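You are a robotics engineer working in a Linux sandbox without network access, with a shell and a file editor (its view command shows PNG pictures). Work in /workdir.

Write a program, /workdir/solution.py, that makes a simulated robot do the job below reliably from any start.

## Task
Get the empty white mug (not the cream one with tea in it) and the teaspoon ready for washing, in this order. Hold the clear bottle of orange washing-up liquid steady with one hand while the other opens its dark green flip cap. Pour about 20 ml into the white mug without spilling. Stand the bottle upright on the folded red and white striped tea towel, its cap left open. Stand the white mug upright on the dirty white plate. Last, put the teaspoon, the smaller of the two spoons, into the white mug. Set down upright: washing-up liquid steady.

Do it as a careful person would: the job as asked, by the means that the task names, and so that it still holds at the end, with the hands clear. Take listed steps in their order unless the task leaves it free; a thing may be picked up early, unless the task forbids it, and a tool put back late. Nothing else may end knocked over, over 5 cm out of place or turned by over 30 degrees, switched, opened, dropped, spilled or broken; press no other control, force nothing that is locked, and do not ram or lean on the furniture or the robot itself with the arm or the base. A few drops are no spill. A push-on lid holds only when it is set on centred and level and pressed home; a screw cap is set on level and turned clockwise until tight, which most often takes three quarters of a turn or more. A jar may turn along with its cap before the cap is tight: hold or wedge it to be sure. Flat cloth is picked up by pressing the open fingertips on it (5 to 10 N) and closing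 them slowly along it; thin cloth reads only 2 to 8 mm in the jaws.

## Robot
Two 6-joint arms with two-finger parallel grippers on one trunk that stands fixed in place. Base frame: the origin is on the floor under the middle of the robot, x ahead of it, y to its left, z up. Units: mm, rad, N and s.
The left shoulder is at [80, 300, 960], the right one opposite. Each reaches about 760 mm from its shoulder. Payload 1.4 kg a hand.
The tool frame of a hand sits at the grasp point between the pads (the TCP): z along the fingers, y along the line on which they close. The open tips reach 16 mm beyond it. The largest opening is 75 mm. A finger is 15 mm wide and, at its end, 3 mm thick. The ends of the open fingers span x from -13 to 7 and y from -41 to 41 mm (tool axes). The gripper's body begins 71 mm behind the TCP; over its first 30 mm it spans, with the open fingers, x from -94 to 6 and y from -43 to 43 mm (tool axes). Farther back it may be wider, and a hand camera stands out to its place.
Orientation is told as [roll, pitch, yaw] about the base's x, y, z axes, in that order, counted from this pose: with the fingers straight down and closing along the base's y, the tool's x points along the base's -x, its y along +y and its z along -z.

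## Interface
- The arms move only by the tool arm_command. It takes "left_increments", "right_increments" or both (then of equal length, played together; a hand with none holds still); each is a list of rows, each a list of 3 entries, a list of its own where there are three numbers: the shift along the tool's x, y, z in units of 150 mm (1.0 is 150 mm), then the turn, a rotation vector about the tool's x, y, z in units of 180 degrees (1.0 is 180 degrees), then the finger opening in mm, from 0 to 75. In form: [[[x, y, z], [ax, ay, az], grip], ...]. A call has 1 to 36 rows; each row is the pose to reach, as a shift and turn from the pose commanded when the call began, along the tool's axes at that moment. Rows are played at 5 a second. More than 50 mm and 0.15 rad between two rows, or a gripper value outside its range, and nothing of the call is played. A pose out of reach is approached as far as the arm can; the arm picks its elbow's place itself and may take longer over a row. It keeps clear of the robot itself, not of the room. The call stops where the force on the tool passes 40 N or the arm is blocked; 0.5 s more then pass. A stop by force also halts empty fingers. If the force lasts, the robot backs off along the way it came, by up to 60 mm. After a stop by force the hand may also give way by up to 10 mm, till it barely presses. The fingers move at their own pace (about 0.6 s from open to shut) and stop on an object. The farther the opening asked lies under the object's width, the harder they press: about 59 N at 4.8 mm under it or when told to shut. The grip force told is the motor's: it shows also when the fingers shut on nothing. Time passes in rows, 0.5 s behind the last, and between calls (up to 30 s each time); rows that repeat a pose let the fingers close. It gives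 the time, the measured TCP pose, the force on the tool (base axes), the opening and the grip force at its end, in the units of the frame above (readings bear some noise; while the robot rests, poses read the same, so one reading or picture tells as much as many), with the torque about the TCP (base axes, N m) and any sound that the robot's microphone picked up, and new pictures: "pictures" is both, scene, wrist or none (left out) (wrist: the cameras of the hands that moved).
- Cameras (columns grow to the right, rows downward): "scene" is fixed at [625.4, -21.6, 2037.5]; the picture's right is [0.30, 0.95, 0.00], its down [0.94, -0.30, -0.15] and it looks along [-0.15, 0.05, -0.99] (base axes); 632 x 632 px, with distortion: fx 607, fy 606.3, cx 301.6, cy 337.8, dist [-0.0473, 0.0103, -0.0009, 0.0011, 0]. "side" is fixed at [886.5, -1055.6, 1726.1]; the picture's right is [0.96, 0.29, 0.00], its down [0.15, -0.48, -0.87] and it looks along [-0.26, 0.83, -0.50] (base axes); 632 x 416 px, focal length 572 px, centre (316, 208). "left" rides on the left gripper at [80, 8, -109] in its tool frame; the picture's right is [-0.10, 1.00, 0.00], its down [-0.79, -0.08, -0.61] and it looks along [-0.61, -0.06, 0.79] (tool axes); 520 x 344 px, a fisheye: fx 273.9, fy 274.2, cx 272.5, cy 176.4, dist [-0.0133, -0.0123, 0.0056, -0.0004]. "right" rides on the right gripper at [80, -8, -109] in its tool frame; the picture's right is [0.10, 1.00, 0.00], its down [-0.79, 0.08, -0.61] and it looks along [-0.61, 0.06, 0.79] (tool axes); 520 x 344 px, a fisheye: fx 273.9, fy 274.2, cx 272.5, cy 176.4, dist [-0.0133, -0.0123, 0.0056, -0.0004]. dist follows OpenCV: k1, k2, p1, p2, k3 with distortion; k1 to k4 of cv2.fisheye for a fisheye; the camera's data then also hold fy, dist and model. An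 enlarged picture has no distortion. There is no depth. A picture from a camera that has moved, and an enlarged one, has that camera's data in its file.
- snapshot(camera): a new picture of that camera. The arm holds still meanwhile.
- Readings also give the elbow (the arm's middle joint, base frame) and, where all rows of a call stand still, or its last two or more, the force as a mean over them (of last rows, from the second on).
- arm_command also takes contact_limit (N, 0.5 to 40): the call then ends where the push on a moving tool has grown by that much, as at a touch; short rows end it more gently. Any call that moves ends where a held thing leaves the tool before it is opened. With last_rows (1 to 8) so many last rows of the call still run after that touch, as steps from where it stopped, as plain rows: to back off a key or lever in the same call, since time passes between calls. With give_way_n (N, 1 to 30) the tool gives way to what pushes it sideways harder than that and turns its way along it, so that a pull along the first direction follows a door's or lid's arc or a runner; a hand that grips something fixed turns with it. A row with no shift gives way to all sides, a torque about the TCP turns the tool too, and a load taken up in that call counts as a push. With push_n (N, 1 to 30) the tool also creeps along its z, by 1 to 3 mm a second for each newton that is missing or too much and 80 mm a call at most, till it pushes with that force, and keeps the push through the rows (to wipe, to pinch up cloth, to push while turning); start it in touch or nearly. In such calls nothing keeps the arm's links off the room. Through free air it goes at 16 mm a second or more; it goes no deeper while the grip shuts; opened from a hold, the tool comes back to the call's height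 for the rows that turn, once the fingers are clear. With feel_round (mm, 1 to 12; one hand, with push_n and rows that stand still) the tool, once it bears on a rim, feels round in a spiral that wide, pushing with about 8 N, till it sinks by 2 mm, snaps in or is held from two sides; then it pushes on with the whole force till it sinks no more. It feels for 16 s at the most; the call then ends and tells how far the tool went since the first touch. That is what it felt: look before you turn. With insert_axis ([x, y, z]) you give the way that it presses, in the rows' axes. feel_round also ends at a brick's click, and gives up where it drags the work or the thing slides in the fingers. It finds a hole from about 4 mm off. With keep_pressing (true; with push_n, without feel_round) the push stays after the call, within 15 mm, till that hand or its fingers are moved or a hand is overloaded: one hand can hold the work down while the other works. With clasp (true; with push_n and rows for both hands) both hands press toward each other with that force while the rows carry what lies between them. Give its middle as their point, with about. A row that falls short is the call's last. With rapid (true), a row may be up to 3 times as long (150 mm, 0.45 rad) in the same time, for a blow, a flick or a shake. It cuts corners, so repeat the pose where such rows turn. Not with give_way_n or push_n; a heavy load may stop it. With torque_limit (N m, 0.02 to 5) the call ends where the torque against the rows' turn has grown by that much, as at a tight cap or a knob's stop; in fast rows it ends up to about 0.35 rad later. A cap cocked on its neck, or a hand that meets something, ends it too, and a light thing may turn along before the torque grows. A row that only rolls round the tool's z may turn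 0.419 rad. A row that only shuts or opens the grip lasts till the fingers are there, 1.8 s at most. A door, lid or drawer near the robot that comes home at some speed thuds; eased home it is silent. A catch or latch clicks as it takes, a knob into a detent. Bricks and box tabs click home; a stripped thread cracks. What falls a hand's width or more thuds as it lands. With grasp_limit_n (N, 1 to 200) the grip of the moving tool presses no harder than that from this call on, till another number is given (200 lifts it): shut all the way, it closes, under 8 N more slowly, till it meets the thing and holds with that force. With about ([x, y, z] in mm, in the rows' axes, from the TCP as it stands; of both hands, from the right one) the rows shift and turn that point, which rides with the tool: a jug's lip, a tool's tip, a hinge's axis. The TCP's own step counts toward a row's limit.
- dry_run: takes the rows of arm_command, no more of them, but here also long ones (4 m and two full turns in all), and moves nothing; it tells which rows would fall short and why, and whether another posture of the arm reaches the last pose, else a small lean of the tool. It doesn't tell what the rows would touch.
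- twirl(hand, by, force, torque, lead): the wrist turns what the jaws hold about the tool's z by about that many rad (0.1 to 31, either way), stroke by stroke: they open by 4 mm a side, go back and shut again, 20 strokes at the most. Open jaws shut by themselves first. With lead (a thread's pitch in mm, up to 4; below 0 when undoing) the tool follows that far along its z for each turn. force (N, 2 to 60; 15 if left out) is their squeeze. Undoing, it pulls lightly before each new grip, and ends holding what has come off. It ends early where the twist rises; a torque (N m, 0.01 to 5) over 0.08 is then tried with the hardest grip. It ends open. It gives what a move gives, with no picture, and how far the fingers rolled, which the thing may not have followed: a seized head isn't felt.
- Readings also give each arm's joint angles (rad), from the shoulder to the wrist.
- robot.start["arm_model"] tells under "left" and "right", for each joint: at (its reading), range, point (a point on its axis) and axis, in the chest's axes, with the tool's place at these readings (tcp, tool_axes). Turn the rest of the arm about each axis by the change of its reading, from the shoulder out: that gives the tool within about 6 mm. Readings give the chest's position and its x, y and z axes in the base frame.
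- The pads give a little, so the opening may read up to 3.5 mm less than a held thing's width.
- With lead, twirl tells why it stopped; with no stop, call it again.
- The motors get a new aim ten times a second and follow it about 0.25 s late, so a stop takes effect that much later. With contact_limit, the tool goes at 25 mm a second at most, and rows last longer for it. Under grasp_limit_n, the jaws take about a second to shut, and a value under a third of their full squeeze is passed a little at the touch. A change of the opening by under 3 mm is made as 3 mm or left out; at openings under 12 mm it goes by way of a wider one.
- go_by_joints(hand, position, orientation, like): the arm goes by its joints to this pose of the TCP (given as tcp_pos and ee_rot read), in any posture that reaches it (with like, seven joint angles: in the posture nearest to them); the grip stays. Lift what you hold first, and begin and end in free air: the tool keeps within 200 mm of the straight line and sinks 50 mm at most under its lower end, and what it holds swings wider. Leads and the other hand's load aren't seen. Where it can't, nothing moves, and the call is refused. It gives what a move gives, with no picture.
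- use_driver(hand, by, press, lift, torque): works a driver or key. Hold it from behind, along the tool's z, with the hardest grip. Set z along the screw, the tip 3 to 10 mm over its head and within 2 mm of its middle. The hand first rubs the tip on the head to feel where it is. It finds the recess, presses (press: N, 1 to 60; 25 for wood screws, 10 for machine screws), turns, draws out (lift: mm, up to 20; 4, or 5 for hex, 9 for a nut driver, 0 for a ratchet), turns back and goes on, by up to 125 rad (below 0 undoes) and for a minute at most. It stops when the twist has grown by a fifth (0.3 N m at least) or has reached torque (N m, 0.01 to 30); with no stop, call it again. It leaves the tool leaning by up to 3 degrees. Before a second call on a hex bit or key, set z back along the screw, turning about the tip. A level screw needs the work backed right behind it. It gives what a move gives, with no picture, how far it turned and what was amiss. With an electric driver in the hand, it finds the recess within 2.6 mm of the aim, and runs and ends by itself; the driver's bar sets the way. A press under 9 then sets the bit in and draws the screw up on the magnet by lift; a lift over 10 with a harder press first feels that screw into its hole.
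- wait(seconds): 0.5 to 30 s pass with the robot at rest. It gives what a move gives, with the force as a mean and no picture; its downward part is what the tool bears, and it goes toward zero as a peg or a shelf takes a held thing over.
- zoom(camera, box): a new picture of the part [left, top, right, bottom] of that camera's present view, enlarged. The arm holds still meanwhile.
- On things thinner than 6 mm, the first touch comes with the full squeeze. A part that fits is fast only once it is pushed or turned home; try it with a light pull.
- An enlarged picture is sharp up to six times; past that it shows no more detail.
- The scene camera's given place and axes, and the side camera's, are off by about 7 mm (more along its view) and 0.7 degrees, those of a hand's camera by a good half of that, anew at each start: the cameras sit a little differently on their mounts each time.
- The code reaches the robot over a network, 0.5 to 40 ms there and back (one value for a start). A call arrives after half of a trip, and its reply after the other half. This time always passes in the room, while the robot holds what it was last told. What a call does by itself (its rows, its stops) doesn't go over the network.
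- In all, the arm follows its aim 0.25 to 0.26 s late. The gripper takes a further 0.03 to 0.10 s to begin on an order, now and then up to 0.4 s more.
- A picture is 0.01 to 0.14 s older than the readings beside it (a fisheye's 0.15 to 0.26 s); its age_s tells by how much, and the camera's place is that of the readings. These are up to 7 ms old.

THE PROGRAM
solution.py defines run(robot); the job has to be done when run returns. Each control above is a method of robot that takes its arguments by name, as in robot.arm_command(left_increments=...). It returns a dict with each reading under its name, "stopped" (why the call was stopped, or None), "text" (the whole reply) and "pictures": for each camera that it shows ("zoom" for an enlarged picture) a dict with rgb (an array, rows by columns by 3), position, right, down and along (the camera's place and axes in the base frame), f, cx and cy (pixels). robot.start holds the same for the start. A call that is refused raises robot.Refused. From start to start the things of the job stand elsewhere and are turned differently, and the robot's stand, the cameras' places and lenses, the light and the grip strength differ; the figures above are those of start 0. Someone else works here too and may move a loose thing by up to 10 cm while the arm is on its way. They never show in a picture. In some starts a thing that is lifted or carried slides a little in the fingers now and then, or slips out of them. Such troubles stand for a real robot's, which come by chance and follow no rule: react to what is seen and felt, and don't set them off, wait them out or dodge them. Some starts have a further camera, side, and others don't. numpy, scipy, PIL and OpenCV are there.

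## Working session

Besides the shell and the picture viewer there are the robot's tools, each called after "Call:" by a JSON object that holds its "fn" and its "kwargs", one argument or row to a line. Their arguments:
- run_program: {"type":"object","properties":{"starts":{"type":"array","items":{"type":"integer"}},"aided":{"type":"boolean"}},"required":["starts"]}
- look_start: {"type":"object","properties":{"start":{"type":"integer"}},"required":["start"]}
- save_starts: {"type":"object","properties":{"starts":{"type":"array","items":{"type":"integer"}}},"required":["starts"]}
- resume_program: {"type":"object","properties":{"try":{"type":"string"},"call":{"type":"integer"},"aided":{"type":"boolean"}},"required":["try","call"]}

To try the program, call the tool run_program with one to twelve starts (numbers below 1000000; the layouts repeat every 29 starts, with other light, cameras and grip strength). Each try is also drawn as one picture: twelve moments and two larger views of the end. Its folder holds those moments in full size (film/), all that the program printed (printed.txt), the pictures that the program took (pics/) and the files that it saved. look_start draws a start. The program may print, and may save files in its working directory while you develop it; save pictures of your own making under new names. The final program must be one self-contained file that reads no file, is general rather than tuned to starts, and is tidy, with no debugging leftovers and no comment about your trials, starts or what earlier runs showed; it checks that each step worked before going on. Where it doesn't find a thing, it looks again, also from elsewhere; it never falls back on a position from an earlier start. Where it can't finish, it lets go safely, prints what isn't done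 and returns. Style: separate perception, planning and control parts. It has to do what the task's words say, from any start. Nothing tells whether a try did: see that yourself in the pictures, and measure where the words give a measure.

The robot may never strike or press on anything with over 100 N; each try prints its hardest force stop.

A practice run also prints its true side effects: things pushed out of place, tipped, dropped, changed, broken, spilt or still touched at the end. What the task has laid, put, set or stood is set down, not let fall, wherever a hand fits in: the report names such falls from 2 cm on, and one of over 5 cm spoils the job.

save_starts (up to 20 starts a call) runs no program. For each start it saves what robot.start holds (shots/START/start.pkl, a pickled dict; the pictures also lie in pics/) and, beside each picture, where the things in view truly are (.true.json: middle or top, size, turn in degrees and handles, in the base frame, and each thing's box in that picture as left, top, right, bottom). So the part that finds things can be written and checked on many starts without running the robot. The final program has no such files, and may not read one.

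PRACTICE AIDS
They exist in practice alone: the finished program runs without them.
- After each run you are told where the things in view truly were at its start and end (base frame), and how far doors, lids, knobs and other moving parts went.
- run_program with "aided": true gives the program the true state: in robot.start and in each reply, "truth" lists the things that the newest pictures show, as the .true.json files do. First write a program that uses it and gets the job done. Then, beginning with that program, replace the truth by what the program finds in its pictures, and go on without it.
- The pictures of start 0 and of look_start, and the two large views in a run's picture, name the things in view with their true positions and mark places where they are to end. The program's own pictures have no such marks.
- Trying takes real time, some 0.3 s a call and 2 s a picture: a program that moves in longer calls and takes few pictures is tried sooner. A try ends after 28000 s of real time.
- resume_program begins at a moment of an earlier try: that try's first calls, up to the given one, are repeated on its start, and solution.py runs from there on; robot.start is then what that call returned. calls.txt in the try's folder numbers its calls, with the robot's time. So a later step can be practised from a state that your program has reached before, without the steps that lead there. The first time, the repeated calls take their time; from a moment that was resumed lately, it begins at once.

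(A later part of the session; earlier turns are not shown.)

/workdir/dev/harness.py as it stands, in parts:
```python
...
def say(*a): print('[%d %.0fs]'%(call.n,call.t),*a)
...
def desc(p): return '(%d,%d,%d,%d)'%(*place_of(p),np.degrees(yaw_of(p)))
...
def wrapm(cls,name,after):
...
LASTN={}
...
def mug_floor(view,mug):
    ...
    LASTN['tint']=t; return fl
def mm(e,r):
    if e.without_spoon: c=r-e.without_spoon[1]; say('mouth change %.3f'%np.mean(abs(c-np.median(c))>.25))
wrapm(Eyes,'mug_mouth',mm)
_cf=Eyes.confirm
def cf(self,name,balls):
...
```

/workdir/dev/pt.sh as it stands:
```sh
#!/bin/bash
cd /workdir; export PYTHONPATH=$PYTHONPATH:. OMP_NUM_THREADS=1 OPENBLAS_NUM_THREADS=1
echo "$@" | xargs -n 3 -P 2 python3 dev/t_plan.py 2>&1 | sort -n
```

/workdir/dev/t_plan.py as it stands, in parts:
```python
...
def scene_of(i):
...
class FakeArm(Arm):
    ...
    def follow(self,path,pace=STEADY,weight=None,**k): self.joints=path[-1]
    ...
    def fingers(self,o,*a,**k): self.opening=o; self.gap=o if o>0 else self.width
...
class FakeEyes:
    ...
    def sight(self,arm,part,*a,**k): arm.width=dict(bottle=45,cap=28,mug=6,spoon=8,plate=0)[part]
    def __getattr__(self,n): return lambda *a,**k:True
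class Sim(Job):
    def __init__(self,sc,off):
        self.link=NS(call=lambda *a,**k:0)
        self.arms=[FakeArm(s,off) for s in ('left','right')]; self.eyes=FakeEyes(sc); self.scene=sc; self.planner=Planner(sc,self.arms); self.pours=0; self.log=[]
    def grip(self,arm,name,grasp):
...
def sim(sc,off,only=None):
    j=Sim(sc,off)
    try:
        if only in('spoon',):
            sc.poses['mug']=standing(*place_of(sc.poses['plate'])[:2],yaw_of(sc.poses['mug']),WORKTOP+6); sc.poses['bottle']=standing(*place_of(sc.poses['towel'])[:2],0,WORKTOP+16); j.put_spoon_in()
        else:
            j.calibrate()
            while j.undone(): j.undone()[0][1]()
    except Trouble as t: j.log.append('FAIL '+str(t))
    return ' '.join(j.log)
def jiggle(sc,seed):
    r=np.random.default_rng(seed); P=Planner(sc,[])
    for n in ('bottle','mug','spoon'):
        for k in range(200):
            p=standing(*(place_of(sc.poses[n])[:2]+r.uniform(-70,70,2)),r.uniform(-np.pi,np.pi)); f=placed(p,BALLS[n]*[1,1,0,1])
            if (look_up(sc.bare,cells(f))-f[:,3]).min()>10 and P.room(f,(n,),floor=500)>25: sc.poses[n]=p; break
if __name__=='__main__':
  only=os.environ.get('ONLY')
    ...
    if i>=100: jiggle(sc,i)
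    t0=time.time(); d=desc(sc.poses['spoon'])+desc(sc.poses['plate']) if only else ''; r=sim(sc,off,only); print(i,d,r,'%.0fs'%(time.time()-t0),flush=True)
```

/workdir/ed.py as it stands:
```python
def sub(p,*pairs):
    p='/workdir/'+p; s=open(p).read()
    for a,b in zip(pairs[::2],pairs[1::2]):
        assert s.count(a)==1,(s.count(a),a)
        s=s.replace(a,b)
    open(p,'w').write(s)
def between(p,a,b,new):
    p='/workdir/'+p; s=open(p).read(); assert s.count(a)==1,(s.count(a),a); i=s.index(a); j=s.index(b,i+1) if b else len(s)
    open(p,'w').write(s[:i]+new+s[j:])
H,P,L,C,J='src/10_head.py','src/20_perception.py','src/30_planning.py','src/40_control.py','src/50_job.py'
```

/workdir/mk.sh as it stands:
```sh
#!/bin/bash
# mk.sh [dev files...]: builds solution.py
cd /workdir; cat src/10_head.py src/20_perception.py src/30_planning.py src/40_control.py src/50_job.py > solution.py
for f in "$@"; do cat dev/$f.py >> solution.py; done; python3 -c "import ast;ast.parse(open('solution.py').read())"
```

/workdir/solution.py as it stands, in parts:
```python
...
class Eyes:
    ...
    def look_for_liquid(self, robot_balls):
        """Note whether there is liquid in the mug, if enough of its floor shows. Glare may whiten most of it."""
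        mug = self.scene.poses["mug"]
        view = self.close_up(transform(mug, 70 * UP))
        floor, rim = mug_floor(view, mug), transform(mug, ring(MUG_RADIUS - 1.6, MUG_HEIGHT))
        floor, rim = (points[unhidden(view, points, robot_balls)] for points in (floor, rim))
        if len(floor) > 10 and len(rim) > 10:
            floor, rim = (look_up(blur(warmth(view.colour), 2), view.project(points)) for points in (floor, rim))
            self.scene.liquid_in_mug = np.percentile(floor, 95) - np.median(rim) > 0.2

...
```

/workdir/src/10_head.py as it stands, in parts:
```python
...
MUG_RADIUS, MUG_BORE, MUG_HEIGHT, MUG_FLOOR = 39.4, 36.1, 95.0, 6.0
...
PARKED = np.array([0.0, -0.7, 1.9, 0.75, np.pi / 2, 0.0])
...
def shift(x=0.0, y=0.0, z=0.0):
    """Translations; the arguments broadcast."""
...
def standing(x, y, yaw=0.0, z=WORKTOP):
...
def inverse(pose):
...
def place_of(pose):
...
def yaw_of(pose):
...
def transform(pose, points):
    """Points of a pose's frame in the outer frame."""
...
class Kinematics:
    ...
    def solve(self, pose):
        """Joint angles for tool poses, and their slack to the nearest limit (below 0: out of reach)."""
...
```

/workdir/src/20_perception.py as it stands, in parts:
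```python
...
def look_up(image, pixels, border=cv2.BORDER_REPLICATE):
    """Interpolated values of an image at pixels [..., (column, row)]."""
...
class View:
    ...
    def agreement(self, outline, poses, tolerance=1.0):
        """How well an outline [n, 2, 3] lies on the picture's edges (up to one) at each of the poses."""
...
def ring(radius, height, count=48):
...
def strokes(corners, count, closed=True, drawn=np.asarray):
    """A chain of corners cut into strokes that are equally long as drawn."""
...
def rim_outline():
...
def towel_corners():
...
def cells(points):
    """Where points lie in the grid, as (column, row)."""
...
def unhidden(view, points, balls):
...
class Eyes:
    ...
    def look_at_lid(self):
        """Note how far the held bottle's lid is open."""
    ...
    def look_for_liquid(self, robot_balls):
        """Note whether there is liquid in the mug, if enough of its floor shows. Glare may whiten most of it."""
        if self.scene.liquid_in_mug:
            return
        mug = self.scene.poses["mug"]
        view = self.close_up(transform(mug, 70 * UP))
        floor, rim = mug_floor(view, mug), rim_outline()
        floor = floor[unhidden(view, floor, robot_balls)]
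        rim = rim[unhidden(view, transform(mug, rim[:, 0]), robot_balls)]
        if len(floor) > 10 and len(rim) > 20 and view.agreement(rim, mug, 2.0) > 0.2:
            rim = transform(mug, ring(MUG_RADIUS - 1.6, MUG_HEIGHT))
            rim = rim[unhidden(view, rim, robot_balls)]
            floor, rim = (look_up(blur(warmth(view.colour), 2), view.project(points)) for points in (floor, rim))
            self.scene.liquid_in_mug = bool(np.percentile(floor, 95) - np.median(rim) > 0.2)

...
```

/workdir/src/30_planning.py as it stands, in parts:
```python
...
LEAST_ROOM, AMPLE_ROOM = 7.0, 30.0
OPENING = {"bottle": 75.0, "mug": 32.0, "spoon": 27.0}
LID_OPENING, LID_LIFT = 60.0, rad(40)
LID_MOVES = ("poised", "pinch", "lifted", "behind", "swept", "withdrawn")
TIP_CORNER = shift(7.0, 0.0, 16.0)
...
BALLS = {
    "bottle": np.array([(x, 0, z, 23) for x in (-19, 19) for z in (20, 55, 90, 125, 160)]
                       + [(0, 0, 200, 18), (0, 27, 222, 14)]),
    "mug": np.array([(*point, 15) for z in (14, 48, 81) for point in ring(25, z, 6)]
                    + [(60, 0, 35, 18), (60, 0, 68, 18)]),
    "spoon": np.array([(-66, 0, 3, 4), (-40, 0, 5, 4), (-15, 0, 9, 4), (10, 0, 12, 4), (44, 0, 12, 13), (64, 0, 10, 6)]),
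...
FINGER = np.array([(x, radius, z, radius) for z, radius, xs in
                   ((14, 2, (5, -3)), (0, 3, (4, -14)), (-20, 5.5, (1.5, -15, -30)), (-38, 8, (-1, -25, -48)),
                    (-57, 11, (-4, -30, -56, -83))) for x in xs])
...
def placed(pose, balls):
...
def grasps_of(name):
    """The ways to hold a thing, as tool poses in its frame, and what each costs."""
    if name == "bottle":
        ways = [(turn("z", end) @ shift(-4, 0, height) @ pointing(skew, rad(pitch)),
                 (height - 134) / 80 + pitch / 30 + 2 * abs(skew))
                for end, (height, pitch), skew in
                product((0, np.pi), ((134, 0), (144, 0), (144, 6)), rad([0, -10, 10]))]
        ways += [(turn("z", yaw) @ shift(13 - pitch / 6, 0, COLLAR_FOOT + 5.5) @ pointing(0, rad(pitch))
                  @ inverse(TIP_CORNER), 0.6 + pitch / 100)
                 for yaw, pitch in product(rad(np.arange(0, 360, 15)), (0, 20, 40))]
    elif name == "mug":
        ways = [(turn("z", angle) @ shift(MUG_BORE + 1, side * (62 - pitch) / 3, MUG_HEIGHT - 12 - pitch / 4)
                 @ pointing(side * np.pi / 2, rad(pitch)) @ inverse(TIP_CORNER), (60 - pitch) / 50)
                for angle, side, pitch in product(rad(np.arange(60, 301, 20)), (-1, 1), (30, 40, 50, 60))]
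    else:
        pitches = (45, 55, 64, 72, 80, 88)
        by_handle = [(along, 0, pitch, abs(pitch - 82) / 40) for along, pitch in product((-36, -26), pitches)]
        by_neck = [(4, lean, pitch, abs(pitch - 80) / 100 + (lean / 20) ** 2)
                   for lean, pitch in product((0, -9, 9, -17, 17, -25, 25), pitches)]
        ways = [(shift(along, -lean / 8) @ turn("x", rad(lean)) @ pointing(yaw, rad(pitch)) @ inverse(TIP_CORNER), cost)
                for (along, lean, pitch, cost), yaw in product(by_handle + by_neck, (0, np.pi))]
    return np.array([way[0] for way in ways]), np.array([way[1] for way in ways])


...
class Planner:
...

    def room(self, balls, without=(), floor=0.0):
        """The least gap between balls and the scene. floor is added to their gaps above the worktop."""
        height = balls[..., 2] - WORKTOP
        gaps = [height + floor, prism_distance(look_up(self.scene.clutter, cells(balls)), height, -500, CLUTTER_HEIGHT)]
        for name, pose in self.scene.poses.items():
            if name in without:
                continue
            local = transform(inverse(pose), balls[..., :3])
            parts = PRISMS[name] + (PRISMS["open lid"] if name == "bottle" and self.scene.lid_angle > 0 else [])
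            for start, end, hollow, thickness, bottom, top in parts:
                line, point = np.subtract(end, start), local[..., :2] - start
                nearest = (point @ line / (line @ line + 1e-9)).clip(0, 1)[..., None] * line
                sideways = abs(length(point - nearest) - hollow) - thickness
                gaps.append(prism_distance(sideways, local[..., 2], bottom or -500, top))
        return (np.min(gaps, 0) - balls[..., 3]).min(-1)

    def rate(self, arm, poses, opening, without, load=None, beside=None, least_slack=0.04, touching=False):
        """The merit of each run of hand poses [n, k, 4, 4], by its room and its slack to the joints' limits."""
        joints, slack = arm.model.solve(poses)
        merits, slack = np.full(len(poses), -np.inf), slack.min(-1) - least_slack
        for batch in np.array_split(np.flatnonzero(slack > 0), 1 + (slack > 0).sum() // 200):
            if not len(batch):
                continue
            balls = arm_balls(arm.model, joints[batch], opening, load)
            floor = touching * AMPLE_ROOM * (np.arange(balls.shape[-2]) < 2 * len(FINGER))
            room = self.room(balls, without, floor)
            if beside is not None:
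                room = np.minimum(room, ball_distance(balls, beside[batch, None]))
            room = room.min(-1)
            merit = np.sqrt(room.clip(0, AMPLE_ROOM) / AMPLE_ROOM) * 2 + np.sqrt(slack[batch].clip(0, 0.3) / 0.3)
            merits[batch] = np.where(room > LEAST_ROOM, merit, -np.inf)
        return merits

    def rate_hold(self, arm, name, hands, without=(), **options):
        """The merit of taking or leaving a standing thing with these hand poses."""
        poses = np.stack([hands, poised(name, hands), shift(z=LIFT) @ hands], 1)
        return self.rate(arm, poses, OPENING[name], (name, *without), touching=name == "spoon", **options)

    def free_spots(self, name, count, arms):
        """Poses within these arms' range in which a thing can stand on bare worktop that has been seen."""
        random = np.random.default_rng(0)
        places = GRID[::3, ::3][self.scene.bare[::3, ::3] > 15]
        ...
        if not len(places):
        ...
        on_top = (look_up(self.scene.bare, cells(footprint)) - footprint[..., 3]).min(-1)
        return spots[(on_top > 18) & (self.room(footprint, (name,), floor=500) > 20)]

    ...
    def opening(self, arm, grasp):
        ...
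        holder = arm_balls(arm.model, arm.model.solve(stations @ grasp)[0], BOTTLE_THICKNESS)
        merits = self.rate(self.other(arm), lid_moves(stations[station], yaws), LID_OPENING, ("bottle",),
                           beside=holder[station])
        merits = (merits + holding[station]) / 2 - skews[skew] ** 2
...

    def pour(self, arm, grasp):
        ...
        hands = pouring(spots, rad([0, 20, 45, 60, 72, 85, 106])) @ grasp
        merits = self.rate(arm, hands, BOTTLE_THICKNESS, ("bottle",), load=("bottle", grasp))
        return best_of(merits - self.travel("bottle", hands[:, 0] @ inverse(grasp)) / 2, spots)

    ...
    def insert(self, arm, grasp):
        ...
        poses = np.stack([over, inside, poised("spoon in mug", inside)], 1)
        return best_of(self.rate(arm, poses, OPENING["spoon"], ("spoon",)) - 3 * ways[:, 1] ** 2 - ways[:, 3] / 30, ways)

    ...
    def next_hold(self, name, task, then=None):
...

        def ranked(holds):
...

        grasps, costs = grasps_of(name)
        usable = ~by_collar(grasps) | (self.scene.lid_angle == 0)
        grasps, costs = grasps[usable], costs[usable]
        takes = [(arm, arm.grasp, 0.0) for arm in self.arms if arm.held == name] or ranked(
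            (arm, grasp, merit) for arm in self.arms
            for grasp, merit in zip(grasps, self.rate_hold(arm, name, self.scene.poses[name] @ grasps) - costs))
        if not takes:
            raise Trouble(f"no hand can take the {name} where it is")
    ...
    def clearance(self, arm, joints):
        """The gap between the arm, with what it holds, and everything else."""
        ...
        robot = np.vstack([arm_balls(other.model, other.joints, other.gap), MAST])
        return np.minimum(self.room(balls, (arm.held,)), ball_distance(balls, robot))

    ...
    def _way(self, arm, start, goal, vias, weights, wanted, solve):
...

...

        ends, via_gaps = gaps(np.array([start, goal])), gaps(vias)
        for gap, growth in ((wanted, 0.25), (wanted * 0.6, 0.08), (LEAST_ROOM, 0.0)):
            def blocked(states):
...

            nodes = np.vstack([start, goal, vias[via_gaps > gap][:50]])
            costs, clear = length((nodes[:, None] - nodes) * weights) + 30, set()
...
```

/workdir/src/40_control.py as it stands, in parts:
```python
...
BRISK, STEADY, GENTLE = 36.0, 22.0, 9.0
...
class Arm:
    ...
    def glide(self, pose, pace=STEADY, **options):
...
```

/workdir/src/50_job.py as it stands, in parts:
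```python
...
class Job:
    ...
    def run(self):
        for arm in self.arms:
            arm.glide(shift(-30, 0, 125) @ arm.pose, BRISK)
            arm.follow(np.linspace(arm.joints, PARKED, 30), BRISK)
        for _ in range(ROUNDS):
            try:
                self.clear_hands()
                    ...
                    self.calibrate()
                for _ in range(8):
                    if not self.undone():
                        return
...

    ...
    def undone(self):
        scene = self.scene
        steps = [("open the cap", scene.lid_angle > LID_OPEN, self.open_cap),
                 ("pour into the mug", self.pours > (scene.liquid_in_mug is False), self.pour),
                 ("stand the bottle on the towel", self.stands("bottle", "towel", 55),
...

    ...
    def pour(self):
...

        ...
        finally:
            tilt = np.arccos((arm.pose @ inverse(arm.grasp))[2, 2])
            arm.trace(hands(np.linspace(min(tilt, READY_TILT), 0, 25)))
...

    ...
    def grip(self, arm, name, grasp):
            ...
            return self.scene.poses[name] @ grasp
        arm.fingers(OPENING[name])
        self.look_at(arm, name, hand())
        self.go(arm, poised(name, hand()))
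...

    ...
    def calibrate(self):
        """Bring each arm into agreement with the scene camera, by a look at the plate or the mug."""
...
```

```bash
cd /workdir; export PYTHONPATH=$PYTHONPATH:.; python3 - <<'EOF'
from ed import *
between(P,'        floor, rim = mug_floor(view, mug), rim_outline()','            floor, rim = (look_up','''        floor, rim = mug_floor(view, mug), transform(mug, ring(MUG_RADIUS - 1.6, MUG_HEIGHT))
        floor, rim = (points[unhidden(view, points, robot_balls)] for points in (floor, rim))
        if len(floor) > 10 and len(rim) > 10 and view.agreement(rim_outline(), mug, 2.0) > 0.15:
''')
sub(J,'''        steps = [("open the cap"''','''        poured = self.pours > 1 or self.pours == 1 and scene.liquid_in_mug is not False
        steps = [("open the cap"''','self.pours > (scene.liquid_in_mug is False)','poured',
'        arm.fingers(OPENING[name])\n','        arm.fingers(self.planner.finger_opening(arm, name, grasp))\n',
'''        for arm in self.arms:
            arm.glide(shift(-30, 0, 125) @ arm.pose, BRISK)
            arm.follow(np.linspace(arm.joints, PARKED, 30), BRISK)
''','''        for arm in self.arms:
            with suppress(Trouble):
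                arm.glide(shift(-30, 0, 125) @ arm.pose, BRISK)
                arm.follow(np.linspace(arm.joints, PARKED, 30), BRISK)
''')
sub(L,'''OPENING = {"bottle": 75.0, "mug": 32.0, "spoon": 27.0}
''','''OPENING = {"bottle": 75.0, "mug": 32.0, "spoon": 27.0}
TIGHT_OPENING = {"bottle": 62.0, "mug": 22.0, "spoon": 17.0}
''',
'''        by_handle = [(along, 0, pitch, abs(pitch - 82) / 40) for along, pitch in product((-36, -26), pitches)]
''','''        by_handle = [(along, 0, pitch, abs(pitch - 82) / 40 + 0.8 * (along < -40))
                     for along, pitch in product((-56, -36, -26), pitches)]
''',
'''    def rate(self, arm, poses, opening, without, load=None, beside=None, least_slack=0.04, touching=False):
        """The merit of each run of hand poses [n, k, 4, 4], by its room and its slack to the joints' limits."""
''','''    def rate(self, arm, poses, opening, name, load=None, beside=None, least_slack=0.04, touching=False, tight=False):
        """The merit of each run of hand poses [n, k, 4, 4] at a thing, by its room and its slack to the joints'
        limits. The fingers may be touching the worktop, and where it is tight they may graze other things."""
''',
'''            floor = touching * AMPLE_ROOM * (np.arange(balls.shape[-2]) < 2 * len(FINGER))
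            room = self.room(balls, without, floor)
''','''            fingers = np.arange(balls.shape[-2]) < 2 * len(FINGER)
            balls[..., 3] -= tight * (4 + 6 * fingers)
            room = self.room(balls, name, touching * AMPLE_ROOM * fingers)
''',
'''    def rate_hold(self, arm, name, hands, without=(), **options):''','''    def rate_hold(self, arm, name, hands, tight=False, **options):''',
'''        return self.rate(arm, poses, OPENING[name], (name, *without), touching=name == "spoon", **options)
''','''        opening = (TIGHT_OPENING if tight else OPENING)[name]
        return self.rate(arm, poses, opening, name, touching=name == "spoon", tight=tight, **options)

    def finger_opening(self, arm, name, grasp):
        """How far the fingers open to take a thing."""
        roomy = self.rate_hold(arm, name, self.scene.poses[name] @ grasp[None])[0] > -np.inf
        return (OPENING if roomy else TIGHT_OPENING)[name]
''',
'''    def room(self, balls, without=(), floor=0.0):
        """The least gap between balls and the scene. floor is added to their gaps above the worktop."""''',
'''    def room(self, balls, without=None, floor=0.0):
        """The least gap between balls and the scene without one thing. floor is added to their gaps to the worktop."""''',
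'            if name in without:','            if name == without:',
'self.room(footprint, (name,), floor=500)','self.room(footprint, name, floor=500)',
'''LID_OPENING, ("bottle",),
''','''LID_OPENING, "bottle",
''','BOTTLE_THICKNESS, ("bottle",), load','BOTTLE_THICKNESS, "bottle", load','OPENING["spoon"], ("spoon",))','OPENING["spoon"], "spoon")',
'self.room(balls, (arm.held,))','self.room(balls, arm.held)',
'''        grasps, costs = grasps_of(name)
        usable''','''        def new_holds(tight):
            hands = self.scene.poses[name] @ grasps
            return ranked((arm, grasp, merit) for arm in self.arms
                          for grasp, merit in zip(grasps, self.rate_hold(arm, name, hands, tight) - costs))

        grasps, costs = grasps_of(name)
        usable''',
''' if arm.held == name] or ranked(
            (arm, grasp, merit) for arm in self.arms
            for grasp, merit in zip(grasps, self.rate_hold(arm, name, self.scene.poses[name] @ grasps) - costs))
''',''' if arm.held == name] or new_holds(False) or new_holds(True)
''')
sub('dev/t_plan.py','''    for n in ('bottle','mug','spoon'):
        for k in range(200):
            p=standing(*(place_of(sc.poses[n])[:2]+r.uniform(-70,70,2)),r.uniform(-np.pi,np.pi)); f=placed(p,BALLS[n]*[1,1,0,1])
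            if (look_up(sc.bare,cells(f))-f[:,3]).min()>10 and P.room(f,(n,),floor=500)>25: sc.poses[n]=p; break
''','''    for n in ('bottle','mug','spoon','plate','towel'):
        if r.uniform()<.5: continue
        for k in range(200):
            a=r.uniform(0,7); p=standing(*(place_of(sc.poses[n])[:2]+r.uniform(50,100)*np.array([np.cos(a),np.sin(a)])),yaw_of(sc.poses[n])+r.uniform(-.4,.4))
            B=BALLS[n] if n in BALLS else np.c_[ring(80,0,12),[20]*12] if n=='plate' else np.c_[strokes(towel_corners()*.8,16)[:,0],[16]*16]; f=placed(p,B*[1,1,0,1])
            if (look_up(sc.bare,cells(f))-f[:,3]).min()>5 and P.room(f,n,floor=500)>3: sc.poses[n]=p; sc.moved=getattr(sc,'moved','')+n[0]+desc(p); break
''',"if only else ''; r=sim","if only else getattr(sc,'moved',''); r=sim")
sub('dev/harness.py','''def mm(e,r):
    if e.without_spoon: c=r-e.without_spoon[1]; say('mouth change %.3f'%np.mean(abs(c-np.median(c))>.25))
wrapm(Eyes,'mug_mouth',mm)''','''def mm(e,r):
    if 'mouth' in LASTN: c=r-LASTN['mouth']; say('mouth change %.3f'%np.mean(abs(c-np.median(c,0)).max(-1)>.3))
    LASTN['mouth']=r
wrapm(Eyes,'mug_mouth',mm)''')
EOF
./mk.sh harness; time dev/pt.sh $(seq 0 19) | cut -c1-330
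```

```text
Still running in the background as job /tmp/bash_jobs.1000/10c410eba7b4 (pid 8569).
```

```bash
ps aux | grep t_plan | head; free -m
```

```text
agent     8580  0.0  0.0   3528  2404 ?        S    18:57   0:00 xargs -n 3 -P 2 python3 dev/t_plan.py
agent     8912  0.0  0.0   4320  2640 ?        S    19:17   0:00 grep t_plan
               total        used        free      shared  buff/cache   available
Mem:            3984         510        3354          13         346        3474
Swap:              0           0           0
```

```bash
kill -- -$(cat /tmp/bash_jobs.1000/10c410eba7b4/pid); cd /workdir; export PYTHONPATH=$PYTHONPATH:.; python3 - <<'EOF'
from ed import *
sub('dev/t_plan.py','self.pours=0; self.log=[]','self.pours=0; self.log=[]; self.mouth_before_spoon=None',"    def __getattr__(self,n)","    def look_at_lid(self): self.scene.lid_angle=2.5\n    def __getattr__(self,n)",
"            while j.undone(): j.undone()[0][1]()","            for _ in range(8):\n                if j.undone(): j.undone()[0][1]()")
EOF
time timeout 200 python3 dev/t_plan.py 0 3
```

```text
0  L:b y-10 p20 r0 NECK at(604,172,-137) R:b y42 p0 r0 [2.1] at(514,82,-88) [1.8] [1.7] ON-17| L:m y-46 p40 r0 [2.8] ON-0| R:s y12 p80 r0 x-36 s0 IN lean10 h12 y44 p0 r0 [1.9] 6s
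3  L:b y-31 p0 r0 [2.1] at(478,100,120) [1.6] [2.1] ON-11| L:m y-24 p40 r0 [2.5] ON-0| R:s y-12 p54 r0 x-56 s0 IN lean20 h1 y76 p32 r156 [1.7] 2s
real	0m8.319s
user	0m8.319s
sys	0m0.180s
```

```bash
cd /workdir; (timeout 550 dev/pt.sh $(seq 0 19) $(seq 100 119) $(seq 200 219) > /tmp/pt.txt); cut -c1-300 /tmp/pt.txt | head -20; echo; tail -n +21 /tmp/pt.txt | grep -E "FAIL|Error" | cut -c1-400; wc -l /tmp/pt.txt
```

```text
0  L:b y-10 p20 r0 NECK at(604,172,-137) R:b y42 p0 r0 [2.1] at(514,82,-88) [1.8] [1.7] ON-17| L:m y-46 p40 r0 [2.8] ON-0| R:s y12 p80 r0 x-36 s0 IN lean10 h12 y44 p0 r0 [1.9] 6s
<string>:130: RuntimeWarning: invalid value encountered in arccos
<string>:130: RuntimeWarning: invalid value encountered in arccos
1  L:b y-70 p20 r0 NECK at(550,40,119) L:b y-60 p0 r0 [2.2] at(466,46,102) [1.7] [2.7] ON-0| L:m y-45 p39 r0 [2.5] ON-0| R:s y7 p64 r0 x4 s0 at(472,-350,124) R:s y-55 p79 r0 x-36 s0 IN lean10 h12 y0 p0 r0 [1.9] 10s
2  R:b y74 p0 r0 [1.8] at(466,226,97) [1.8] [2.0] ON-12| L:m y-49 p39 r0 [2.7] ON-0| R:s y-23 p63 r0 x4 s0 at(436,-416,90) R:s y-89 p87 r0 x-36 s0 IN lean10 h12 y44 p7 r0 [2.4] 5s
3  L:b y-31 p0 r0 [2.1] at(478,100,120) [1.6] [2.1] ON-11| L:m y-24 p40 r0 [2.5] ON-0| R:s y-12 p54 r0 x-56 s0 IN lean20 h1 y76 p32 r156 [1.7] 2s
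4  L:b y2 p0 r0 [1.8] at(502,64,-76) [1.5] [2.0] ON-12| L:m y-30 p40 r0 [2.6] ON-0| R:s y-35 p79 r0 x-36 s0 IN lean10 h12 y44 p0 r0 [1.9] 6s
5  R:b y-5 p0 r0 NECK at(526,112,122) L:b y-57 p0 r0 [2.3] at(460,52,105) [1.7] [2.8] ON-0| L:m y-37 p29 r0 [2.5] ON-0| R:s y14 p55 r0 x-36 s0 IN lean10 h12 y-39 p41 r-170 [1.7] 10s
6  L:b y-10 p0 r0 [2.5] at(394,16,-70) [1.6] at(490,250,20) R:b y20 p0 r0 [2.7] ON-0| L:m y-77 p29 r0 [2.7] ON-0| R:s y21 p72 r0 x-36 s0 IN lean20 h12 y0 p2 r0 [1.3] 6s
7  R:b y89 p0 r0 NECK at(484,178,-135) R:b y44 p0 r0 [2.1] at(526,148,-90) at(526,148,-174) L:b y5 p0 r0 [1.8] [2.6] ON-2| L:m y-45 p39 r0 [2.7] ON-0| R:s y-2 p54 r0 x-36 s0 IN lean10 h12 y-23 p31 r-168 [1.4] 7s
8  L:b y-31 p0 r0 [1.7] at(436,-224,-98) [1.1] [2.5] ON-0| L:m y-28 p50 r0 [2.6] ON-0| R:s y22 p54 r0 x-36 s0 IN lean10 h12 y-23 p39 r-168 [1.7] 3s
9  L:b y-65 p19 r0 NECK at(580,142,119) L:b y-50 p0 r0 [2.3] at(520,94,108) [2.0] [2.4] ON-8| L:m y-36 p29 r0 [2.6] ON-0| R:s y-30 p72 r0 x-36 s0 IN lean20 h12 y44 p2 r0 [1.3] 6s
10  L:b y-15 p0 r0 at(508,88,5) R:b y5 p0 r0 [1.9] at(508,46,89) [1.4] [1.8] ON-12| L:m y-21 p39 r0 [2.7] ON-0| R:s y-19 p72 r0 x-36 s0 IN lean20 h12 y44 p2 r0 [1.3] 8s
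11  R:b y34 p0 r0 [2.0] at(508,106,78) [1.7] [1.5] ON-17| L:m y-63 p49 r0 at(502,10,53) R:m y43 p49 r0 [2.8] ON-0| R:s y10 p54 r-15 x4 s-9 at(502,-332,125) R:s y-54 p72 r0 x-36 s0 IN lean20 h12 y44 p2 r0 [1.3] 6s
12  L:b y16 p0 r0 [2.1] at(508,-32,-83) [1.4] at(532,220,18) R:b y18 p0 r0 [1.6] ON-18| L:m y-16 p29 r0 at(514,-8,-115) R:m y34 p50 r0 [2.8] ON-0| R:s y-13 p54 r0 x4 s0 at(496,-446,101) R:s y-78 p72 r0 x-36 s0 IN lean20 h12 y44 p2 r0 [1.3] 8s
13  R:b y70 p0 r0 at(484,142,10) L:b y10 p0 r0 [2.3] at(460,28,-80) [1.5] [2.4] ON-5| L:m y-38 p29 r0 [2.7] ON-0| R:s y-51 p76 r42 x4 s9 at(454,-404,68) R:s y-111 p88 r0 x-36 s0 IN lean10 h12 y44 p7 r0 [2.4] 13s
14  R:b y46 p0 r0 [2.3] at(436,112,-89) [1.7] [2.4] ON-5| L:m y-32 p49 r0 at(484,-38,-151) R:m y18 p59 r0 [2.8] ON-0| R:s y-7 p79 r0 x-36 s0 IN lean10 h12 y0 p0 r0 [1.9] 5s
15  R:b y0 p0 r0 [1.7] at(586,70,77) at(592,100,11) L:b y11 p0 r0 [1.7] [1.7] ON-18| L:m y-57 p40 r0 [2.7] ON-0| R:s y-30 p63 r0 x4 s0 at(448,-326,101) R:s y-78 p88 r0 x-36 s0 IN lean10 h12 y0 p7 r0 [2.4] 8s
16  R:b y73 p0 r0 [2.3] [1.7] [2.1] ON-11| L:m y-46 p29 r0 [2.6] ON-0| R:s y55 p54 r-15 x4 s-9 at(472,-332,81) R:s y-98 p88 r0 x-36 s0 IN lean10 h12 y44 p7 r0 [2.4] 5s
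17  R:b y40 p0 r0 [2.0] at(520,124,85) [1.7] [2.5] ON-0| L:m y-28 p30 r0 [2.6] ON-0| R:s y-63 p62 r19 x4 s9 at(484,-434,76) R:s y-103 p87 r0 x-36 s0 IN lean10 h12 y0 p7 r0 [2.4] 6s

101 b(489,146,39)s(659,-326,-150)t(814,-19,9) R:b y9 p0 r0 NECK at(514,142,119) L:b y-50 p0 r0 [2.4] [2.0] FAIL no hold on the bottle would serve 8s
103 p(624,-49,-9)t(886,146,31) L:b y-31 p0 r0 [2.2] at(466,-8,99) [1.5] FAIL no hold on the bottle would serve 2s
104 b(567,101,-15)s(541,-399,151)p(600,-69,11)t(877,-15,22) L:b y-15 p0 r0 [1.8] at(502,64,-76) [1.5] FAIL no hold on the bottle would serve 2s
106 b(538,31,-11)m(539,219,18)t(841,-14,19) L:b y-11 p0 r0 [2.4] at(394,16,-70) [1.5] FAIL no hold on the bottle would serve 3s
109 b(590,52,16)m(561,418,114)s(585,-329,132)t(837,-22,-19) L:b y-58 p19 r0 NECK at(532,88,108) L:b y-61 p0 r0 [2.5] [1.9] FAIL no hold on the bottle would serve 7s
113 p(617,-165,-13)t(808,-12,97) R:b y70 p0 r0 at(484,142,10) L:b y10 p0 r0 [2.3] at(472,-14,-79) [1.4] FAIL no hold on the bottle would serve 13s
116 m(565,379,24)s(561,-272,59)p(536,-56,16)t(817,-1,76) R:b y73 p5 r0 at(472,118,-172) L:b y7 p0 r0 [2.2] at(460,112,116) [1.7] FAIL no hold on the bottle would serve 7s
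117 b(538,114,34)m(525,330,-22)t(864,-116,57) R:b y34 p0 r0 at(520,142,12) L:b y12 p0 r0 [2.3] at(460,-32,-81) [1.4] FAIL no hold on the bottle would serve 14s
118 b(590,-375,-26)m(772,-149,103)p(346,-533,8) R:b y-36 p0 r0 [1.4] at(520,-194,66) [2.0] [2.4] ON-0| FAIL no hand can take the mug where it is 2s
206 b(393,56,-18)m(569,228,49)s(587,-398,-138)p(551,-125,5)t(825,-53,43) L:b y-18 p0 r0 [2.5] at(394,16,-70) [1.5] FAIL no hold on the bottle would serve 3s
212 b(514,148,39)m(596,392,-150) R:b y39 p0 r0 at(538,136,12) L:b y12 p0 r0 [2.1] at(508,-32,-83) [1.4] FAIL the left arm finds no clear way 11s
215 b(626,106,15)m(521,247,36)s(510,-318,136)t(869,55,47) R:b y15 p0 r0 [1.7] at(586,70,77) [1.7] FAIL no hold on the bottle would serve 2s
217 b(532,-37,47)s(585,-552,117)t(868,-104,63) R:b y37 p6 r0 [2.2] at(484,-14,93) [1.7] FAIL no hold on the bottle would serve 3s
62 /tmp/pt.txt
```

```bash
cd /workdir; ls runs/046_start9; export PYTHONPATH=$PYTHONPATH:.; python3 - <<'EOF'
from ed import *
sub(J,'np.arccos((arm.pose @ inverse(arm.grasp))[2, 2])','np.arccos(min((arm.pose @ inverse(arm.grasp))[2, 2], 1.0))')
EOF
cat > /tmp/t212.py <<'EOF'
import sys; sys.argv=['x']
exec(open('dev/t_plan.py').read().split("if __name__")[0])
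import traceback
sc,off=scene_of(12); jiggle(sc,212); j=Sim(sc,off)
_w=Planner._way
def w(self,arm,start,goal,vias,weights,wanted,solve):
    try: return _w(self,arm,start,goal,vias,weights,wanted,solve)
    except Trouble:
        J,s=solve(np.array([start,goal])); print(start,goal,s,self.clearance(arm,J),{k:desc(v) for k,v in sc.poses.items()}); raise
Planner._way=w
try:
    j.calibrate()
    for _ in range(8):
        if j.undone(): j.undone()[0][1]()
except Trouble: traceback.print_exc()
EOF
python3 /tmp/t212.py 2>&1 | grep -v '^  *\^'
```

```text
calls.txt
film
film.png
log.pkl
pics
printed.txt
scene.pkl
solution.py
trace.txt
Traceback (most recent call last):
  File "/tmp/t212.py", line 14, in <module>
    if j.undone(): j.undone()[0][1]()
                   ~~~~~~~~~~~~~~~~^^
  File "<string>", line 118, in pour
  File "<string>", line 207, in carry
  File "<string>", line 388, in carrying_way
  File "/tmp/t212.py", line 7, in w
    try: return _w(self,arm,start,goal,vias,weights,wanted,solve)
                ~~^^^^^^^^^^^^^^^^^^^^^^^^^^^^^^^^^^^^^^^^^^^^^^^
  File "<string>", line 422, in _way
Trouble: the left arm finds no clear way
[508.   -32.   932.    -1.46] [664.57 509.75 937.    -0.52] [0.22 0.22] [29. 34.] {'bottle': '(508,-32,-83)', 'mug': '(596,392,-150)', 'plate': '(582,-176,0)', 'towel': '(774,-30,0)', 'spoon': '(622,-340,166)'}
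```

```bash
cd /workdir; export PYTHONPATH=$PYTHONPATH:.; python3 - <<'EOF'
from ed import *
sub(L,'for gap, growth in ((wanted, 0.25), (wanted * 0.6, 0.08), (LEAST_ROOM, 0.0)):','for gap, growth, count in ((wanted, 0.25, 50), (wanted * 0.6, 0.08, 80), (LEAST_ROOM, 0.0, 200)):','vias[via_gaps > gap][:50]','vias[via_gaps > gap][:count]')
EOF
time python3 /tmp/t212.py 2>&1 | tail -3; ./mk.sh harness
```

```text
real	0m14.282s
user	0m14.203s
sys	0m0.276s
```

Call:
{"fn": "run_program", "kwargs": {
  "starts": [0,1,3,4,5,6,10,11,12,13,16,18],
  "aided": true
}}

```text
start 0: the program ran to its end; ended at 288 s after 228 calls; force stops 0; side effects: none; picture: runs/048_start0/film.png
truly, at the start (base frame, mm): washing-up liquid bottle middle [597.0, 171.0, 1007.0], turned -101.0 degrees; flip lid middle [596.0, 171.0, 1118.0], turned to -0.0 degrees (shut 0.0, open 150.0); mug middle [479.0, 218.0, 947.0], turned 23.0 degrees; folded tea towel middle [761.0, 1.0, 908.0], turned 43.0 degrees; side plate middle [517.0, -78.0, 910.0], turned 10.0 degrees; teaspoon middle [453.0, -276.0, 907.0], turned -167.0 degrees; cutlery drawer middle [609.0, 150.0, 754.0], slid to 0.0 (shut 0.0, open 400.0); tumbler middle [600.0, -570.0, 946.0], turned -90.0 degrees; food cupboard door middle [424.0, -351.0, 503.0], turned to 0.0 degrees (shut 0.0, open 100.0); utensil drawer middle [608.0, 150.0, 600.0], slid to 0.0 (shut 0.0, open 400.0); mug middle [740.0, -370.0, 947.0], turned -125.0 degrees
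truly, at the end (base frame, mm): washing-up liquid bottle middle [748.0, -6.0, 1023.0], turned -161.0 degrees; flip lid middle [756.0, -32.0, 1136.0], turned to 144.9 degrees (shut 0.0, open 150.0); mug middle [536.0, -78.0, 954.0], turned 20.0 degrees; folded tea towel middle [763.0, 2.0, 908.0], turned 43.0 degrees; side plate middle [516.0, -78.0, 910.0], turned 10.0 degrees; teaspoon middle [532.0, -66.0, 977.0], turned -137.0 degrees
truly, parts that move: flip lid turns from 0 (shut) to 150 (open) degrees: -0 at the start, -0 to 144.9 on the way, 144.9 at the end; cutlery drawer slides from 0 (shut) to 400 (open) mm: 0 at the start, 0 to 0 on the way, 0 at the end; food cupboard door turns from 0 (shut) to 100 (open) degrees: 0 at the start, 0 to 0 on the way, 0 at the end; utensil drawer slides from 0 (shut) to 400 (open) mm: 0 at the start, 0 to 0 on the way, 0 at the end; kettle switch turns from 0 (shut) to 14 (open) degrees: 0 at the start, 0 to 0 on the way, 0 at the end; kettle lid turns from 0 (shut) to 82 (open) degrees: -0 at the start, -0 to -0 on the way, -0 at the end
[5 9s] note plate (530,-81,900,0) 0.79  
[5 9s] note towel (774,0,900,45) 0.94  
[6 9s] note bottle (608,169,900,-100) 0.72 lid 0 [ 597  171 1007] y-101.0 t0
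[7 9s] note mug (474,208,900,23) 0.83  [479 218 947] y23.0 t0
[8 9s] tint 0.05 n152
[9 9s] note spoon (468,-280,899,-167) 0.64  [ 453 -276  907] y-167.0 t0
[32 56s] gripped left bottle NECK y-10 p20 gap 33.1 miss [-0.2 -0.6  0.8]
[35 58s] lifted bottle w 3.0 z 937.0 gap 33.1
[48 68s] set bottle (568,184,900,-129) miss [ 6.  -4.3 -0.4]
[53 74s] note bottle (574,183,899,-127) 0.69 lid 0 [ 562  185 1007] y-128.0 t0
[72 104s] gripped right bottle  y53 p0 gap 45.6 miss [0.9 0.3 0.4]
[78 109s] lifted bottle w 2.9 z 933.0 gap 45.6
[90 118s] set bottle (496,82,900,-86) miss [ 1.3  1.2 -4.6]
[105 141s] pinch 28.9
[112 159s] lid 132
[115 163s] lifted bottle w 2.8 z 934.0 gap 45.6
[123 168s] confirm mug 96 0.76/0.77
[133 175s] watch 0.41 [ 0.2  6.7 -1.2] [ 3.4 -0.2 -1.7]
[142 187s] tint 0.50 n152
[148 192s] confirm towel 55 0.42/0.43
[156 198s] set bottle (757,-7,916,-160) miss [5.4 0.1 2.3]
[162 206s] note bottle (761,-6,916,-161) 0.69 lid 132 [ 748   -6 1023] y-161.0 t0
[174 224s] gripped left mug  y-66 p40 gap 8.2 miss [ 0.2 -0.5  0.1]
[178 227s] lifted mug w 2.6 z 932.0 gap 8.2
[185 232s] confirm plate 63 0.83/0.85
[192 237s] set mug (529,-81,906,24) miss [ 7.6 -4.9  5.4]
[198 245s] note mug (533,-86,905,21) 0.80  [536 -78 954] y20.0 t0
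[215 265s] gripped right spoon  y12 p78 gap 7.4 miss [-0.3  1.   4.5]
[216 267s] lifted spoon w 0.0 z 932.0 gap 7.4
[220 277s] confirm mug 35 0.73/0.74
[228 285s] mouth change 0.604
[228 285s] cpu 32

start 1: the program ran to its end; ended at 371 s after 296 calls; force stops 0; side effects: none; picture: runs/048_start1/film.png
truly, at the start (base frame, mm): washing-up liquid bottle middle [552.0, 100.0, 1007.0], turned 33.0 degrees; flip lid middle [553.0, 99.0, 1118.0], turned to -0.0 degrees (shut 0.0, open 150.0); mug middle [584.0, 368.0, 947.0], turned 82.0 degrees; folded tea towel middle [723.0, -13.0, 908.0], turned -165.0 degrees; side plate middle [500.0, -108.0, 910.0], turned 88.0 degrees; teaspoon middle [582.0, -306.0, 907.0], turned -173.0 degrees; cutlery drawer middle [609.0, 150.0, 754.0], slid to 0.0 (shut 0.0, open 400.0); tumbler middle [600.0, -570.0, 946.0], turned -90.0 degrees; food cupboard door middle [424.0, -351.0, 503.0], turned to 0.0 degrees (shut 0.0, open 100.0); utensil drawer middle [608.0, 150.0, 600.0], slid to 0.0 (shut 0.0, open 400.0)
truly, at the end (base frame, mm): washing-up liquid bottle middle [720.0, -9.0, 1023.0], turned -22.0 degrees; flip lid middle [730.0, 17.0, 1135.0], turned to 150.0 degrees (shut 0.0, open 150.0); mug middle [513.0, -101.0, 954.0], turned 66.0 degrees; folded tea towel middle [726.0, -14.0, 908.0], turned -164.0 degrees; side plate middle [500.0, -108.0, 910.0], turned 88.0 degrees; teaspoon middle [521.0, -100.0, 978.0], turned -143.0 degrees
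truly, parts that move: flip lid turns from 0 (shut) to 150 (open) degrees: -0 at the start, -0 to 150 on the way, 150 at the end; cutlery drawer slides from 0 (shut) to 400 (open) mm: 0 at the start, 0 to 0 on the way, 0 at the end; food cupboard door turns from 0 (shut) to 100 (open) degrees: 0 at the start, 0 to 0 on the way, 0 at the end; utensil drawer slides from 0 (shut) to 400 (open) mm: 0 at the start, 0 to 0 on the way, 0 at the end; kettle lid turns from 0 (shut) to 82 (open) degrees: -0 at the start, -0 to -0 on the way, -0 at the end; kettle switch turns from 0 (shut) to 14 (open) degrees: 0 at the start, 0 to 0 on the way, 0 at the end
[5 9s] note plate (512,-114,900,0) 0.83  
[5 9s] note towel (736,-18,900,14) 0.93  
[6 9s] note bottle (562,94,900,34) 0.70 lid 0 [ 552  100 1007] y33.0 t0
[7 9s] note mug (592,344,899,84) 0.81  [584 368 947] y82.0 t0
[8 9s] tint 0.07 n146
[9 9s] note spoon (592,-313,900,-172) 0.68  [ 582 -306  907] y-173.0 t0
[21 36s] sight right bottle 0.39 [ 2.7 -0.4 -3.5] [-1.4 -0.5 -0.1] sd [5.8 5.2 4.7] chi 2
[35 63s] gripped right bottle  y33 p0 gap 45.6 miss [ 0.6  0.3 -0.2]
[41 67s] lifted bottle w 2.9 z 931.0 gap 45.6
[51 75s] set bottle (556,88,900,8) miss [ 4.5 -0.9 -2.4]
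[56 82s] note bottle (556,88,900,7) 0.72 lid 0 [ 546   94 1007] y8.0 t0
[73 106s] gripped left bottle  y5 p0 gap 45.6 miss [ 0.   0.5 -0.4]
[78 110s] lifted bottle w 2.9 z 927.0 gap 45.6
[95 123s] set bottle (460,-272,900,-92) miss [ 1.6 -3.8  6.5]
[109 143s] pinch 27.7
[116 161s] lid 132
[120 165s] lifted bottle w 2.9 z 931.0 gap 45.6
[136 177s] confirm mug 96 0.77/0.76
[146 184s] watch 0.46 [0.5 0.7 7. ] [1.4 0.9 0.8]
[155 196s] tint 1.45 n146
[167 205s] confirm towel 34 0.39/0.39
[176 212s] set bottle (734,-18,916,-23) miss [4.5 1.1 4. ]
[182 221s] note towel (740,-18,900,14) 0.83  
[184 221s] note bottle (731,-14,915,-19) 0.61 lid 132 [ 720   -9 1023] y-22.0 t0
[199 248s] gripped left mug  y-45 p39 gap 8.2 miss [-1.2  1.5  0.7]
[202 250s] lifted mug w 2.7 z 936.0 gap 8.0
[212 257s] confirm plate 50 0.85/0.86
[220 263s] set mug (512,-114,906,76) miss [11.7 -5.2  4.7]
[227 271s] note mug (517,-124,906,67) 0.79  [ 513 -101  954] y66.0 t0
[247 299s] gripped right spoon  y8 p62 gap 5.0 miss [1.9 2.9 3.7]
[248 300s] lifted spoon w 0.0 z 929.0 gap 5.0
[255 309s] set spoon (460,-326,900,-110) miss [ 2.3  0.2 -2. ]
[262 316s] note spoon (458,-324,900,-109) 0.61  [ 447 -316  907] y-109.0 t18
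[279 341s] gripped right spoon  y69 p88 gap 8.4 miss [-0.5  6.9  4.2]
[281 343s] lifted spoon w 0.0 z 933.0 gap 8.4
[288 361s] confirm mug 49 0.77/0.76
[296 369s] mouth change 0.511
[296 369s] cpu 37

start 3: the program ran to its end; ended at 228 s after 185 calls; force stops 0; side effects: none; picture: runs/048_start3/film.png
truly, at the start (base frame, mm): washing-up liquid bottle middle [468.0, 137.0, 1007.0], turned 148.0 degrees; flip lid middle [469.0, 138.0, 1118.0], turned to -0.0 degrees (shut 0.0, open 150.0); mug middle [460.0, 298.0, 947.0], turned -115.0 degrees; folded tea towel middle [785.0, 105.0, 908.0], turned -155.0 degrees; side plate middle [561.0, -38.0, 910.0], turned -2.0 degrees; teaspoon middle [537.0, -188.0, 907.0], turned -11.0 degrees; cutlery drawer middle [609.0, 250.0, 754.0], slid to 0.0 (shut 0.0, open 400.0); tumbler middle [600.0, -470.0, 946.0], turned -90.0 degrees; food cupboard door middle [424.0, -251.0, 503.0], turned to 0.0 degrees (shut 0.0, open 100.0); utensil drawer middle [608.0, 250.0, 600.0], slid to 0.0 (shut 0.0, open 400.0); mug middle [740.0, -270.0, 947.0], turned -125.0 degrees
truly, at the end (base frame, mm): washing-up liquid bottle middle [771.0, 110.0, 1023.0], turned 163.0 degrees; flip lid middle [763.0, 83.0, 1135.0], turned to 150.0 degrees (shut 0.0, open 150.0); mug middle [564.0, -61.0, 954.0], turned -118.0 degrees; folded tea towel middle [785.0, 105.0, 908.0], turned -155.0 degrees; side plate middle [561.0, -38.0, 910.0], turned -2.0 degrees; teaspoon middle [553.0, -35.0, 978.0], turned 3.0 degrees; tumbler middle [600.0, -470.0, 946.0], turned -90.0 degrees
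truly, parts that move: flip lid turns from 0 (shut) to 150 (open) degrees: -0 at the start, -0 to 150 on the way, 150 at the end; cutlery drawer slides from 0 (shut) to 400 (open) mm: 0 at the start, 0 to 0 on the way, 0 at the end; food cupboard door turns from 0 (shut) to 100 (open) degrees: 0 at the start, 0 to 0 on the way, 0 at the end; utensil drawer slides from 0 (shut) to 400 (open) mm: 0 at the start, 0 to 0 on the way, 0 at the end; kettle switch turns from 0 (shut) to 14 (open) degrees: 0 at the start, 0 to 0 on the way, 0 at the end; kettle lid turns from 0 (shut) to 82 (open) degrees: -0 at the start, -0 to -0 on the way, -0 at the end
[5 9s] note plate (571,-34,899,0) 0.76  
[5 9s] note towel (798,110,900,25) 0.96  
[6 9s] note bottle (477,142,900,149) 0.69 lid 0 [ 468  137 1007] y148.0 t0
[7 9s] note mug (478,325,900,-117) 0.58  [460 298 947] y-115.0 t0
[8 9s] tint 0.07 n122
[9 9s] note spoon (549,-188,900,-12) 0.62  [ 537 -188  907] y-11.0 t0
[30 45s] gripped left bottle  y-30 p0 gap 45.3 miss [ 0.7 -0.2  0.3]
[34 48s] lifted bottle w 2.7 z 933.0 gap 45.3
[43 55s] set bottle (484,118,900,126) miss [ 1.8 -3.3 -0.8]
[59 80s] pinch 28.8
[66 98s] lid 143
[70 102s] lifted bottle w 2.8 z 931.0 gap 45.3
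[74 105s] confirm mug 96 0.75/0.75
[84 112s] watch 0.44 [-3.1  0.2  4.7] [-3.4 -0.7 -2.5]
[92 123s] tint 1.59 n122
[100 129s] REFUSED go_by_joints left [ 774.6  116.1 1126.2]
[102 130s] confirm towel 54 0.37/0.42
[110 136s] set bottle (780,114,916,164) miss [ 2.5 -2.7  4.1]
[117 144s] note bottle (787,114,916,163) 0.58 lid 143 [ 771  110 1023] y163.0 t0
[128 160s] gripped left mug  y-44 p29 gap 8.1 miss [ 0.7 -0.4  0.6]
[132 163s] lifted mug w 2.6 z 935.0 gap 8.1
[141 170s] confirm plate 56 0.76/0.80
[148 175s] set mug (571,-34,906,-116) miss [ 7.5 -2.6  3.7]
[155 183s] note mug (584,-43,906,-119) 0.69  [564 -61 954] y-118.0 t0
[174 208s] gripped right spoon  y-10 p52 gap 8.1 miss [-1.4  5.9  4.9]
[175 209s] lifted spoon w 0.0 z 931.0 gap 8.1
[177 215s] confirm mug 62 0.77/0.78
[185 225s] mouth change 0.630
[185 225s] cpu 23

start 4: the program ran to its end; ended at 370 s after 290 calls; force stops 0; side effects: none; picture: runs/048_start4/film.png
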